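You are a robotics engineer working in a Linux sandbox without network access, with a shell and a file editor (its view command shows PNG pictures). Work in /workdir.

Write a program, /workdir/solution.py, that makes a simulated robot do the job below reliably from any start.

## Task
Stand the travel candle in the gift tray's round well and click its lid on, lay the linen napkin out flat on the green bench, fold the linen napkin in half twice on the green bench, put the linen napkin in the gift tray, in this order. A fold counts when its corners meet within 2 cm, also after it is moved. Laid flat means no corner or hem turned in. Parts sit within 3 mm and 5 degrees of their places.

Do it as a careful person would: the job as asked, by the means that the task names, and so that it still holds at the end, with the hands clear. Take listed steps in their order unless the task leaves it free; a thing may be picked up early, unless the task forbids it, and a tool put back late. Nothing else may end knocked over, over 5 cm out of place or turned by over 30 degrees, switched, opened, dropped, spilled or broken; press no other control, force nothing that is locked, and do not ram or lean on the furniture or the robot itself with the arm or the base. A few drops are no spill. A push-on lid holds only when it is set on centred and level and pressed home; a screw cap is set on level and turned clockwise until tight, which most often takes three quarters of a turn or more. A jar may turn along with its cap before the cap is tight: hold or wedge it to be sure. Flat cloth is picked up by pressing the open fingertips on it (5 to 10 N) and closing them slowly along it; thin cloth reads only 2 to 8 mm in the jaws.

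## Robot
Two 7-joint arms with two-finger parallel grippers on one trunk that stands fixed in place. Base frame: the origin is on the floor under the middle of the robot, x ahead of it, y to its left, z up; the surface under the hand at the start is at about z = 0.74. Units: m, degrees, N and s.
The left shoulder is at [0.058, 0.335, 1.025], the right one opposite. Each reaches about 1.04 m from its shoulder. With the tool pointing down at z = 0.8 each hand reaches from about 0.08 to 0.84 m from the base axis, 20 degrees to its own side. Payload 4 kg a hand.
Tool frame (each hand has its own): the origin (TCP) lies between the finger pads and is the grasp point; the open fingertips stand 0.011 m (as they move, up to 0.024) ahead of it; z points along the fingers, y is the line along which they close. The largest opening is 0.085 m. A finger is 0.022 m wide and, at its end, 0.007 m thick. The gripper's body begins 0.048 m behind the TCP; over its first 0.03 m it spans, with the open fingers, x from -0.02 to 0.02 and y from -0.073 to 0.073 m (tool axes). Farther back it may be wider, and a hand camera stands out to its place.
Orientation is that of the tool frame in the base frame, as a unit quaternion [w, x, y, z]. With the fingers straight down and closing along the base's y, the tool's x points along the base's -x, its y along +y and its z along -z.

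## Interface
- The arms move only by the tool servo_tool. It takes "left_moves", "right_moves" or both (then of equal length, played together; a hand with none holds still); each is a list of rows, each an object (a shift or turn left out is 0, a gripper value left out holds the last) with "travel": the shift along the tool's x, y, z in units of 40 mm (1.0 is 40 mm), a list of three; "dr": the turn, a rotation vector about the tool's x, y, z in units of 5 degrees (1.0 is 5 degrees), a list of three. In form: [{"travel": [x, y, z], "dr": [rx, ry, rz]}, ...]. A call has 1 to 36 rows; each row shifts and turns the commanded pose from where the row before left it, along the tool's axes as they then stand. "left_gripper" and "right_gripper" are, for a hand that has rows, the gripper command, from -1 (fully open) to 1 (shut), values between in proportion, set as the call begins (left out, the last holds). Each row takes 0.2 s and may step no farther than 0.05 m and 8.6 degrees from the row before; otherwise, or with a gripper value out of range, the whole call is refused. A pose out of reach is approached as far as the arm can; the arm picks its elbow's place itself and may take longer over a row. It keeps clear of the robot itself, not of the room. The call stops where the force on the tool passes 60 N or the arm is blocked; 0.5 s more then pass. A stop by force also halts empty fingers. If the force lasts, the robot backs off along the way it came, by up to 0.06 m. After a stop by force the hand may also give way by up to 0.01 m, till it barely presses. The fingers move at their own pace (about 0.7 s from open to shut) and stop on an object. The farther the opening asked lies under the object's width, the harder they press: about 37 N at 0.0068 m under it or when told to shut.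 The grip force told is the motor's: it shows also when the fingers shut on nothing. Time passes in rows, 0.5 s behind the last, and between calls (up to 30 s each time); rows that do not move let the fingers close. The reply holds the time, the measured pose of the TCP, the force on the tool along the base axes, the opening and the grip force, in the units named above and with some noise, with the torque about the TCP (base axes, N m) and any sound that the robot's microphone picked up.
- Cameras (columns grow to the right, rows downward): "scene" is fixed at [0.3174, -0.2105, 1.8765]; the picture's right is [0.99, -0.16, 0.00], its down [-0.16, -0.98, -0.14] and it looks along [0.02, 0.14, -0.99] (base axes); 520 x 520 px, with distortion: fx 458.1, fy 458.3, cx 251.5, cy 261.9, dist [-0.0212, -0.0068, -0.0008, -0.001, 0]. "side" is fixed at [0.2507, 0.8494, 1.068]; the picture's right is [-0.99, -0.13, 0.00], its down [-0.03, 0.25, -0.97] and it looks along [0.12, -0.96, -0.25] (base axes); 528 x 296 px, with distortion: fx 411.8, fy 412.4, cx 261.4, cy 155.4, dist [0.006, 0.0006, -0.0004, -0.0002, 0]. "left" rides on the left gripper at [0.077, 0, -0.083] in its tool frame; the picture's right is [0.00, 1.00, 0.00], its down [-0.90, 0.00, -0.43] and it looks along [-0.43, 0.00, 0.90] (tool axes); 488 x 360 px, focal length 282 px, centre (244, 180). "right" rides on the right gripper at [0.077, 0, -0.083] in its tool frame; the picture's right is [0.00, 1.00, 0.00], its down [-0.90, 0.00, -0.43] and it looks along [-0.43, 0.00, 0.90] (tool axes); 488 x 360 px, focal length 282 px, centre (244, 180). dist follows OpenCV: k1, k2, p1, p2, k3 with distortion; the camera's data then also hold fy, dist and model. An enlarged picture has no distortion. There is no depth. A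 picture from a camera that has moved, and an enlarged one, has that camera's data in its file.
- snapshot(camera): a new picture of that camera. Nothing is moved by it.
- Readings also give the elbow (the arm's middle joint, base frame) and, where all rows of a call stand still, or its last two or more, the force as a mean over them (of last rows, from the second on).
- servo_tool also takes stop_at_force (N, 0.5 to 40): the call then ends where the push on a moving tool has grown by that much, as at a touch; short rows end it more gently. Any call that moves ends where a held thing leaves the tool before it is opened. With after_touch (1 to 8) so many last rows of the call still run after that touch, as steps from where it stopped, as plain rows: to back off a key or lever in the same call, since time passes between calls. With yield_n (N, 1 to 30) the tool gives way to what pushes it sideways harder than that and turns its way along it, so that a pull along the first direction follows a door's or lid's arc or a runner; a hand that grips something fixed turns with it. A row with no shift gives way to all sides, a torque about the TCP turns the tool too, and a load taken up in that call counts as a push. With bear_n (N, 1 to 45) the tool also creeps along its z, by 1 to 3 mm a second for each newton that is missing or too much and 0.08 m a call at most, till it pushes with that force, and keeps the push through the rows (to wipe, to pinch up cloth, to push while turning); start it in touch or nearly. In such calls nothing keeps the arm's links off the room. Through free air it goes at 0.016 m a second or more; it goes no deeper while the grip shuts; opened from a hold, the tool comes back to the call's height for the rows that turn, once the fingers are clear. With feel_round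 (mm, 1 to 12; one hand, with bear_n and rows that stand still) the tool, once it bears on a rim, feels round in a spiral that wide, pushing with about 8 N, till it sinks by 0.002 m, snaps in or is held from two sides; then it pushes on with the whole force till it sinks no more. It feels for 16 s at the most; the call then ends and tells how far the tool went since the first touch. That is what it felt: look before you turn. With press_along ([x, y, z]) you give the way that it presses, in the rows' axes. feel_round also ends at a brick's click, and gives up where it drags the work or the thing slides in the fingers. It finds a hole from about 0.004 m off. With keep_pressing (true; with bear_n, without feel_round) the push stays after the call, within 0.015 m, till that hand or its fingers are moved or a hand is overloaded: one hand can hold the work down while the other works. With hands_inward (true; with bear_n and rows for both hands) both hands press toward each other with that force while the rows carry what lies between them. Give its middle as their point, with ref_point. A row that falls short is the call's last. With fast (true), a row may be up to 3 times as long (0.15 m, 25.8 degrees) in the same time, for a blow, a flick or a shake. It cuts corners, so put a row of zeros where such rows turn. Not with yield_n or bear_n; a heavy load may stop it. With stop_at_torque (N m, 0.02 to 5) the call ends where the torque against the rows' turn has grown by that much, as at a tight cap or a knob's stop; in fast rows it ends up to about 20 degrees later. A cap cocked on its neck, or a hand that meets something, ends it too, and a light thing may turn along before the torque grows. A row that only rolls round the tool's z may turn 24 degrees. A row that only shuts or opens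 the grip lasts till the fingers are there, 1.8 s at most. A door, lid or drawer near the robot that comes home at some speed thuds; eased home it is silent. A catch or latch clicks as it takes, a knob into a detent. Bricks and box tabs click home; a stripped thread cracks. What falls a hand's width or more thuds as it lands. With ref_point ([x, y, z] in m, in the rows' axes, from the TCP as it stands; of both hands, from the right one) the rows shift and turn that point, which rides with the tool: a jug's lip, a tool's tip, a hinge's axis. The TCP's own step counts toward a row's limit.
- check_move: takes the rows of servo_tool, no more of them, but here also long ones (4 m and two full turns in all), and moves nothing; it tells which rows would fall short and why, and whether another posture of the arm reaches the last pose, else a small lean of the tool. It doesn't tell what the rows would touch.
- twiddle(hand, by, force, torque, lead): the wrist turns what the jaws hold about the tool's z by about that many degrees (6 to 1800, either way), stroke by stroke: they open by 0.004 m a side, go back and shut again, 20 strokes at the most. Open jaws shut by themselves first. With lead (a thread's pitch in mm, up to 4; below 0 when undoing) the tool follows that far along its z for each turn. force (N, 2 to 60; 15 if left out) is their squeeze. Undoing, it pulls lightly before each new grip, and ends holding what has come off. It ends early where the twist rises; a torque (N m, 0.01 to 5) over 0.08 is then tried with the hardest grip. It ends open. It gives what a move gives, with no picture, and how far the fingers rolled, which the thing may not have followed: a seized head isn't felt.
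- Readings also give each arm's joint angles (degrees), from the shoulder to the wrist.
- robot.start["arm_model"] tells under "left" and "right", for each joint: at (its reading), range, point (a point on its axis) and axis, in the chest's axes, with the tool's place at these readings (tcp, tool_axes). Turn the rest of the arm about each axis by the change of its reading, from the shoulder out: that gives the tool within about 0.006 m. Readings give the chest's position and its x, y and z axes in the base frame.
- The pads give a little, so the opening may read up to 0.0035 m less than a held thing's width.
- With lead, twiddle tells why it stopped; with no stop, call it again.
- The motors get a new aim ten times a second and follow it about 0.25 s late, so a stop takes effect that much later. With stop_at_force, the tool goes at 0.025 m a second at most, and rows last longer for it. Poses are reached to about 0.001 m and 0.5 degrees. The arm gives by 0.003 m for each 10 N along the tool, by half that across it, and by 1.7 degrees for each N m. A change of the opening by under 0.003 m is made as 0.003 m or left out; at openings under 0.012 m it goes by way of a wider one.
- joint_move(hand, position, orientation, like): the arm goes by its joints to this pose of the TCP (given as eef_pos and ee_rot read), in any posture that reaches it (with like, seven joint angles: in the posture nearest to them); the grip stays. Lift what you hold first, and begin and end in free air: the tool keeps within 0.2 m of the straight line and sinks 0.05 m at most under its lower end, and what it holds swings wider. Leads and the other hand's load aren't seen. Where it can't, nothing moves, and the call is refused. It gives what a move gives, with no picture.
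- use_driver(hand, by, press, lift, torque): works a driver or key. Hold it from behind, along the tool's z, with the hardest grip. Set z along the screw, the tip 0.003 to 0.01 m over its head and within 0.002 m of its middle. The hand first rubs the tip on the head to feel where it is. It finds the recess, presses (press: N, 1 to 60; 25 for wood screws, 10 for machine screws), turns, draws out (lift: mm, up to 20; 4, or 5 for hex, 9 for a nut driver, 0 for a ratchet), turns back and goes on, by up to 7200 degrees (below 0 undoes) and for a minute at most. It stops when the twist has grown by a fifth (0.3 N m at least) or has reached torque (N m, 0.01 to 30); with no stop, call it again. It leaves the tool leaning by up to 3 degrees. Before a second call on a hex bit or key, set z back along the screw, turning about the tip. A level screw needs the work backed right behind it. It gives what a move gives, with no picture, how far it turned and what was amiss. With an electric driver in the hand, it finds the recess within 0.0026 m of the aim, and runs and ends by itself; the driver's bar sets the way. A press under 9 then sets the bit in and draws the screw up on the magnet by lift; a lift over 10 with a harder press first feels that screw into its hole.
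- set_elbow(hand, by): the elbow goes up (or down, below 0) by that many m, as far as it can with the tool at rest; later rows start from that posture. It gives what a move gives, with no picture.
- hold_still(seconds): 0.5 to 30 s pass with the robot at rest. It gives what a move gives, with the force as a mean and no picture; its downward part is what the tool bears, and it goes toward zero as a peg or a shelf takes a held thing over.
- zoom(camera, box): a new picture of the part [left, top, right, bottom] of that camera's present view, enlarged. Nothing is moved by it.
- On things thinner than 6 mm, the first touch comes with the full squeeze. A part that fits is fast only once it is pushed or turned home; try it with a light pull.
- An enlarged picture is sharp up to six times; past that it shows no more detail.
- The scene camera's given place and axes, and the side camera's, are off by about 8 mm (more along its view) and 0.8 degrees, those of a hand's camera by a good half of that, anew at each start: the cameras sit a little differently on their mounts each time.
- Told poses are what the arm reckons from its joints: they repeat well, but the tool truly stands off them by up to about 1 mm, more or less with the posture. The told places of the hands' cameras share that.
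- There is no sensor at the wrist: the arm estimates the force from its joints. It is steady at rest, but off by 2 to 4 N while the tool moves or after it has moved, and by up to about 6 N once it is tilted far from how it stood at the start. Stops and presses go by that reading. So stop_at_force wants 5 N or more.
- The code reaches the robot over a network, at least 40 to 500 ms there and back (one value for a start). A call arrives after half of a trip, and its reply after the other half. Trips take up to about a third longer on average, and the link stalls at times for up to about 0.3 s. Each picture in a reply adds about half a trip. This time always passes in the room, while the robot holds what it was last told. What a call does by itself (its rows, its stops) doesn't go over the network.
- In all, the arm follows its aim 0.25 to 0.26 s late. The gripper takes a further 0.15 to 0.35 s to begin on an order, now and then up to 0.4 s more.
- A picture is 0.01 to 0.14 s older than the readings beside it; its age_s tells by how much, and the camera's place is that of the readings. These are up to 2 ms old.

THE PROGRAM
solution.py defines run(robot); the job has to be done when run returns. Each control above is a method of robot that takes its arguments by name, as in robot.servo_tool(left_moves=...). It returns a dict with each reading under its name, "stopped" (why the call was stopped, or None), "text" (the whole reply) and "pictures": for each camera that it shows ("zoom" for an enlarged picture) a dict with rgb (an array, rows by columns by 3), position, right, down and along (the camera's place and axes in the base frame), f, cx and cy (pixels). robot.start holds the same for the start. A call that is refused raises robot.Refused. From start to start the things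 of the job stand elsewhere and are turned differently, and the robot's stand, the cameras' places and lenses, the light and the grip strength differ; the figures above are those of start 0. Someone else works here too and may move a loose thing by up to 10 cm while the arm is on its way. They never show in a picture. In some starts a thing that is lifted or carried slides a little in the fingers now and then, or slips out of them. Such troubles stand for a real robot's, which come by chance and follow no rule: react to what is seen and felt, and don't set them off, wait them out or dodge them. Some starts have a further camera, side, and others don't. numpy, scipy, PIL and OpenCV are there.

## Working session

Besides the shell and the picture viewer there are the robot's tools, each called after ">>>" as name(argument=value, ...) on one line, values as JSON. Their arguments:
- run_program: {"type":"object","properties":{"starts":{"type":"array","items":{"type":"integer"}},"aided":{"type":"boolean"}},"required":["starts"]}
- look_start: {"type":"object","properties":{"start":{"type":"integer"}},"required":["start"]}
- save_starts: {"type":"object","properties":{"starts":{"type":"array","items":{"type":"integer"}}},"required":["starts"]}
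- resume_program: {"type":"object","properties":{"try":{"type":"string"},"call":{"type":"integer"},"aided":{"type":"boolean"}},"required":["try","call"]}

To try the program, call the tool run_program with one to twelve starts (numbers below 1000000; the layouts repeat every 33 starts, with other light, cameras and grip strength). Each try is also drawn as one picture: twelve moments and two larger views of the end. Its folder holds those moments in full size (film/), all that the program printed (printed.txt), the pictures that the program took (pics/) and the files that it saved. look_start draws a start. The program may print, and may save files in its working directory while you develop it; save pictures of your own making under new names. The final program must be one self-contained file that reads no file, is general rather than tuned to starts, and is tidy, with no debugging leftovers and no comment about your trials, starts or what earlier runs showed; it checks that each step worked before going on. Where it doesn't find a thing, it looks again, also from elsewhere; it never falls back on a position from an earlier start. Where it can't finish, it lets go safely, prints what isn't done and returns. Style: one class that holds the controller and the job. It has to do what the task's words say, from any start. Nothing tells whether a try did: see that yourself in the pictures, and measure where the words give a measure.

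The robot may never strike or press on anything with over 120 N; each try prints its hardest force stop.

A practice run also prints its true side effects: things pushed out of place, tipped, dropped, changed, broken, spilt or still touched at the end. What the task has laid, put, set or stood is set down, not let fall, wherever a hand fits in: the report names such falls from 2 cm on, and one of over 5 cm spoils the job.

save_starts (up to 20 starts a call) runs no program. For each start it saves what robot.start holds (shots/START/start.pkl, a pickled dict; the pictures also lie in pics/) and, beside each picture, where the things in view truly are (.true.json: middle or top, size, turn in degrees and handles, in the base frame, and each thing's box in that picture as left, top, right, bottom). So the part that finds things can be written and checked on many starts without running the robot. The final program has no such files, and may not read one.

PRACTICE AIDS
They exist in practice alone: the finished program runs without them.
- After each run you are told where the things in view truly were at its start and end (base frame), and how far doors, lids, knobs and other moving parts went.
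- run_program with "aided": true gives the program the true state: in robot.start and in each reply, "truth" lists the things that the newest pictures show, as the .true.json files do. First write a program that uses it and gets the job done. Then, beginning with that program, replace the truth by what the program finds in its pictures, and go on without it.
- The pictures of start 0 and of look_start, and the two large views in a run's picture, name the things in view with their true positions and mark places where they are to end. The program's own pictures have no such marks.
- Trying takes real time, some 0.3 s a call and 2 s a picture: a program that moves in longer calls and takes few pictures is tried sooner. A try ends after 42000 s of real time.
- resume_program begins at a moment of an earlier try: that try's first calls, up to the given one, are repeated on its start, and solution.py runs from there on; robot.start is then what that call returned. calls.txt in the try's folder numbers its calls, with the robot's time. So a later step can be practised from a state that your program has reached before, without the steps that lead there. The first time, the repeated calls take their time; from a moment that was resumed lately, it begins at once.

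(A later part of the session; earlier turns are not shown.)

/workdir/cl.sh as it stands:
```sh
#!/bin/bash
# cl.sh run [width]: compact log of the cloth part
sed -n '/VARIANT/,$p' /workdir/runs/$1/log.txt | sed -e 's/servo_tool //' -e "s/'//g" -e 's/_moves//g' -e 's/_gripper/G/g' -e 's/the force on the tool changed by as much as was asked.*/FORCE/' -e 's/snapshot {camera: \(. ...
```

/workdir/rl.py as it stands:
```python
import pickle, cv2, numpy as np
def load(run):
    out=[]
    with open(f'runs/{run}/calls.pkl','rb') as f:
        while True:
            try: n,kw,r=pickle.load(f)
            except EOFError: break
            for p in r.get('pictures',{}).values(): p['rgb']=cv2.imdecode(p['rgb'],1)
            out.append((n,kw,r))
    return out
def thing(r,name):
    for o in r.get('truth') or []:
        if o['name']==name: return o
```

>>> resume_program(try="009_start30", call=162, aided=true)

```text
start 30: the program ran to its end; ended at 428 s after 53 calls; force stops 1, the hardest at 87 N; side effects: none; picture: runs/010_start30/film.png
truly, at the start (base frame, m): travel candle middle [0.425, 0.055, 0.76], turned -83.0 degrees; travel candle lid middle [0.407, 0.188, 0.746], turned 82.0 degrees; linen napkin middle [0.664, 0.359, 0.761], its own corners [[0.571, 0.398, 0.741], [0.597, 0.304, 0.754], [0.614, 0.316, 0.756], [0.802, 0.356, 0.74]], 22% lying open; green bench top [0.694, 0.0, 0.74], turned -90.0 degrees; gift tray top [0.582, -0.335, 0.745], turned -90.0 degrees; gift tray middle [0.549, -0.335, 0.752], turned -90.0 degrees
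truly, at the end (base frame, m): travel candle middle [0.398, -0.335, 0.768], turned -131.0 degrees; travel candle lid middle [0.398, -0.335, 0.784], turned 34.0 degrees; linen napkin middle [0.748, -0.053, 0.751], its own corners [[0.777, -0.111, 0.741], [0.765, -0.179, 0.741], [0.736, 0.106, 0.742], [0.706, 0.063, 0.741]], 36% lying open; green bench top [0.694, 0.0, 0.74], turned -90.0 degrees; gift tray top [0.542, -0.328, 0.745], turned -87.0 degrees; gift tray middle [0.509, -0.33, 0.752], turned -87.0 degrees
```

```bash
cd /workdir; ./cl.sh 010_start30 250 | grep -v 'zoom\|^ *0\.'; python mv.py 5 380 010_start30:1-60
```

```text
    VARIANT
#2 snap s 2 nap [[0.656,-0.103,0.765],[0.586,-0.158,0.741],[0.508,0.126,0.741],[0.615,0.068,0.741]] open 0.5 top 0.779
#3 {L: 7,R: 7,LG: -0.082,RG: -0.082} real 8 t=360.7 | l [0.5422,0.1176,0.7664] F[0.3,0.4,2.2] w0.0459 g0.2 | r [0.6208,-0.149,0.7665] F[0.2,0.4,-0.7] w0.0465 g0.0 || stops so far: 1,the hardest at 87 N
#4 {L: 5,R: 5,bear_n: 8} real 15 t=363.2 | l [0.5421,0.1175,0.7628] F[-0.1,-0.9,7.0] w0.0465 g0.4 | r [0.6217,-0.1487,0.7631] F[-0.5,-0.7,8.4] w0.0468 g1.6 || stops so far: 1,the hardest at 87 N
    SHOT A pressed
#6 {L: 2,R: 2,bear_n: 8,LG: 1.0,RG: 1.0} real 56 t=369.8 | l [0.5424,0.117,0.7653] F[-2.2,0.2,9.2] w0.0019 g9.0 | r [0.6232,-0.1483,0.7658] F[0.0,0.1,7.9] w0.004 g8.5 || stops so far: 1,the hardest at 87 N
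    SHOT A closed
#9 {L: 3,R: 3} real 20 t=372.3 | l [0.542,0.1191,0.8111] F[-0.5,0.3,1.6] w0.0019 g8.9 | r [0.6172,-0.1504,0.8076] F[-1.2,1.1,-0.9] w0.0025 g4.2 || stops so far: 1,the hardest at 87 N
    SHOT A lifted
#12 {L: 5,R: 5} real 23 t=375.3 | l [0.461,0.1178,0.784] F[0.0,0.2,1.9] w0.0019 g8.6 | r [0.5404,-0.1504,0.7844] F[-0.8,1.0,1.0] w0.0025 g4.0 || stops so far: 1,the hardest at 87 N
    SHOT A pulled
#15 {L: 2,R: 2} real 14 t=377.8 | l [0.4728,0.1185,0.7669] F[0.3,0.9,2.5] w0.0019 g8.7 | r [0.5502,-0.15,0.7674] F[-1.3,-0.1,1.6] w0.0025 g4.2 || stops so far: 1,the hardest at 87 N
    SHOT A down
#18 {L: 4,R: 4,bear_n: 6} real 22 t=380.5 | l [0.473,0.1177,0.7651] F[-1.0,1.0,6.6] w0.0019 g8.7 | r [0.5505,-0.1495,0.7655] F[-1.4,-0.6,6.1] w0.0025 g4.1 || stops so far: 1,the hardest at 87 N
#19 {L: 4,R: 4,bear_n: 6,LG: -0.082,RG: -0.082} real 15 t=382.2 | l [0.4575,0.118,0.7636] F[0.2,0.9,2.8] w0.0465 g0.1 | r [0.5353,-0.1499,0.7633] F[-0.3,0.2,0.5] w0.0456 g0.1 || stops so far: 1,the hardest at 87 N
    SHOT A open
#22 {L: 5,R: 5} real 11 t=385.1 | l [0.457,0.1184,0.8449] F[-1.1,1.2,1.0] w0.0465 g0.1 | r [0.5345,-0.1503,0.8444] F[-1.2,0.1,-0.7] w0.0456 g0.1 || stops so far: 1,the hardest at 87 N
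    SHOT A off
#25 snap s 2 nap [[0.567,-0.097,0.76],[0.498,-0.153,0.74],[0.426,0.119,0.741],[0.528,0.064,0.744]] open 0.47 top 0.774
#26 {L: 1,R: 1} real 3 t=387.8 | l [0.4576,0.1186,0.8903] F[-0.3,0.4,0.5] w0.0465 g0.1 | r [0.5344,-0.1495,0.8896] F[-0.9,0.2,-0.7] w0.0456 g0.0 || stops so far: 1,the hardest at 87 N
#27 joint_move {hand: L,position: [0.432,0.085,0.89],} real 12 t=392.8 | l [0.4322,0.0844,0.8898] F[-0.5,0.4,1.9] w0.0465 g0.0 || stops so far: 1,the hardest at 87 N
#28 joint_move {hand: R,position: [0.504,-0.119,0.89],} real 9 t=397.8 | r [0.504,-0.1186,0.89] F[-0.5,0.6,-0.7] w0.0456 g0.0 || stops so far: 1,the hardest at 87 N
#29 {L: 3,R: 3,LG: -0.082,RG: -0.082} real 4 t=399.3 | l [0.4322,0.0855,0.7669] F[-0.2,0.9,3.0] w0.0465 g0.1 | r [0.5047,-0.1191,0.7675] F[-0.5,0.2,-0.3] w0.0456 g0.2 || stops so far: 1,the hardest at 87 N
#30 {L: 5,R: 5,bear_n: 8} real 14 t=401.1 | l [0.4318,0.0857,0.7627] F[-0.2,0.6,6.8] w0.0468 g1.2 | r [0.5048,-0.1189,0.7634] F[-1.6,0.0,7.7] w0.0459 g1.0 || stops so far: 1,the hardest at 87 N
    SHOT C pressed
#32 {L: 2,R: 2,bear_n: 8,LG: 1.0,RG: 1.0} real 52 t=407.7 | l [0.4324,0.0848,0.7651] F[0.4,0.6,8.0] w0.0025 g7.5 | r [0.5059,-0.1187,0.7658] F[-1.0,0.3,8.1] w0.0019 g6.3 || stops so far: 1,the hardest at 87 N
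    SHOT C closed
#35 {L: 3,R: 3} real 16 t=410.3 | l [0.4416,0.0856,0.8113] F[-2.1,1.1,1.8] w0.0019 g6.0 | r [0.5119,-0.12,0.8094] F[-0.4,0.9,-0.7] w0.0019 g5.5 || stops so far: 1,the hardest at 87 N
    SHOT C lifted
#38 {L: 9,R: 9} real 25 t=414.0 | l [0.5922,0.0859,0.894] F[-1.3,-0.1,2.1] w0.0019 g6.4 | r [0.6645,-0.1191,0.8947] F[-1.0,0.3,-0.9] w0.0019 g5.9 || stops so far: 1,the hardest at 87 N
    SHOT C apex
#41 snap s 5 nap [[0.687,-0.105,0.813],[0.641,-0.123,0.805],[0.594,0.091,0.853],[0.606,0.052,0.794]] open 0.16 top 0.893
#42 snap s 9 nap [[0.687,-0.105,0.813],[0.64,-0.123,0.805],[0.594,0.091,0.853],[0.606,0.052,0.794]] open 0.16 top 0.893
#43 {L: 10,R: 10} real 25 t=419.2 | l [0.7313,0.0847,0.7749] F[0.1,0.5,2.7] w0.0019 g6.1 | r [0.7992,-0.1208,0.7771] F[-0.7,0.7,0.0] w0.0019 g5.9 || stops so far: 1,the hardest at 87 N
    SHOT C down
#46 snap s 6 nap [[0.777,-0.11,0.741],[0.751,-0.162,0.747],[0.735,0.098,0.742],[0.705,0.064,0.741]] open 0.33 top 0.776
#47 {L: 1,R: 1,LG: -0.082,RG: -0.082} real 15 t=422.8 | l [0.7312,0.0846,0.7754] F[0.1,0.4,2.8] w0.0459 g0.1 | r [0.7991,-0.1208,0.7773] F[-0.4,0.4,0.0] w0.0459 g0.0 || stops so far: 1,the hardest at 87 N
    SHOT C open
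#50 {L: 5,R: 5} real 12 t=425.7 | l [0.7294,0.0855,0.864] F[0.0,-0.6,1.5] w0.0459 g0.0 | r [0.7975,-0.121,0.865] F[-0.8,-0.1,-1.2] w0.0459 g0.0 || stops so far: 1,the hardest at 87 N
    SHOT C off
#53 snap s 2 nap [[0.777,-0.111,0.741],[0.765,-0.179,0.741],[0.736,0.106,0.742],[0.706,0.063,0.741]] open 0.36 top 0.779
```

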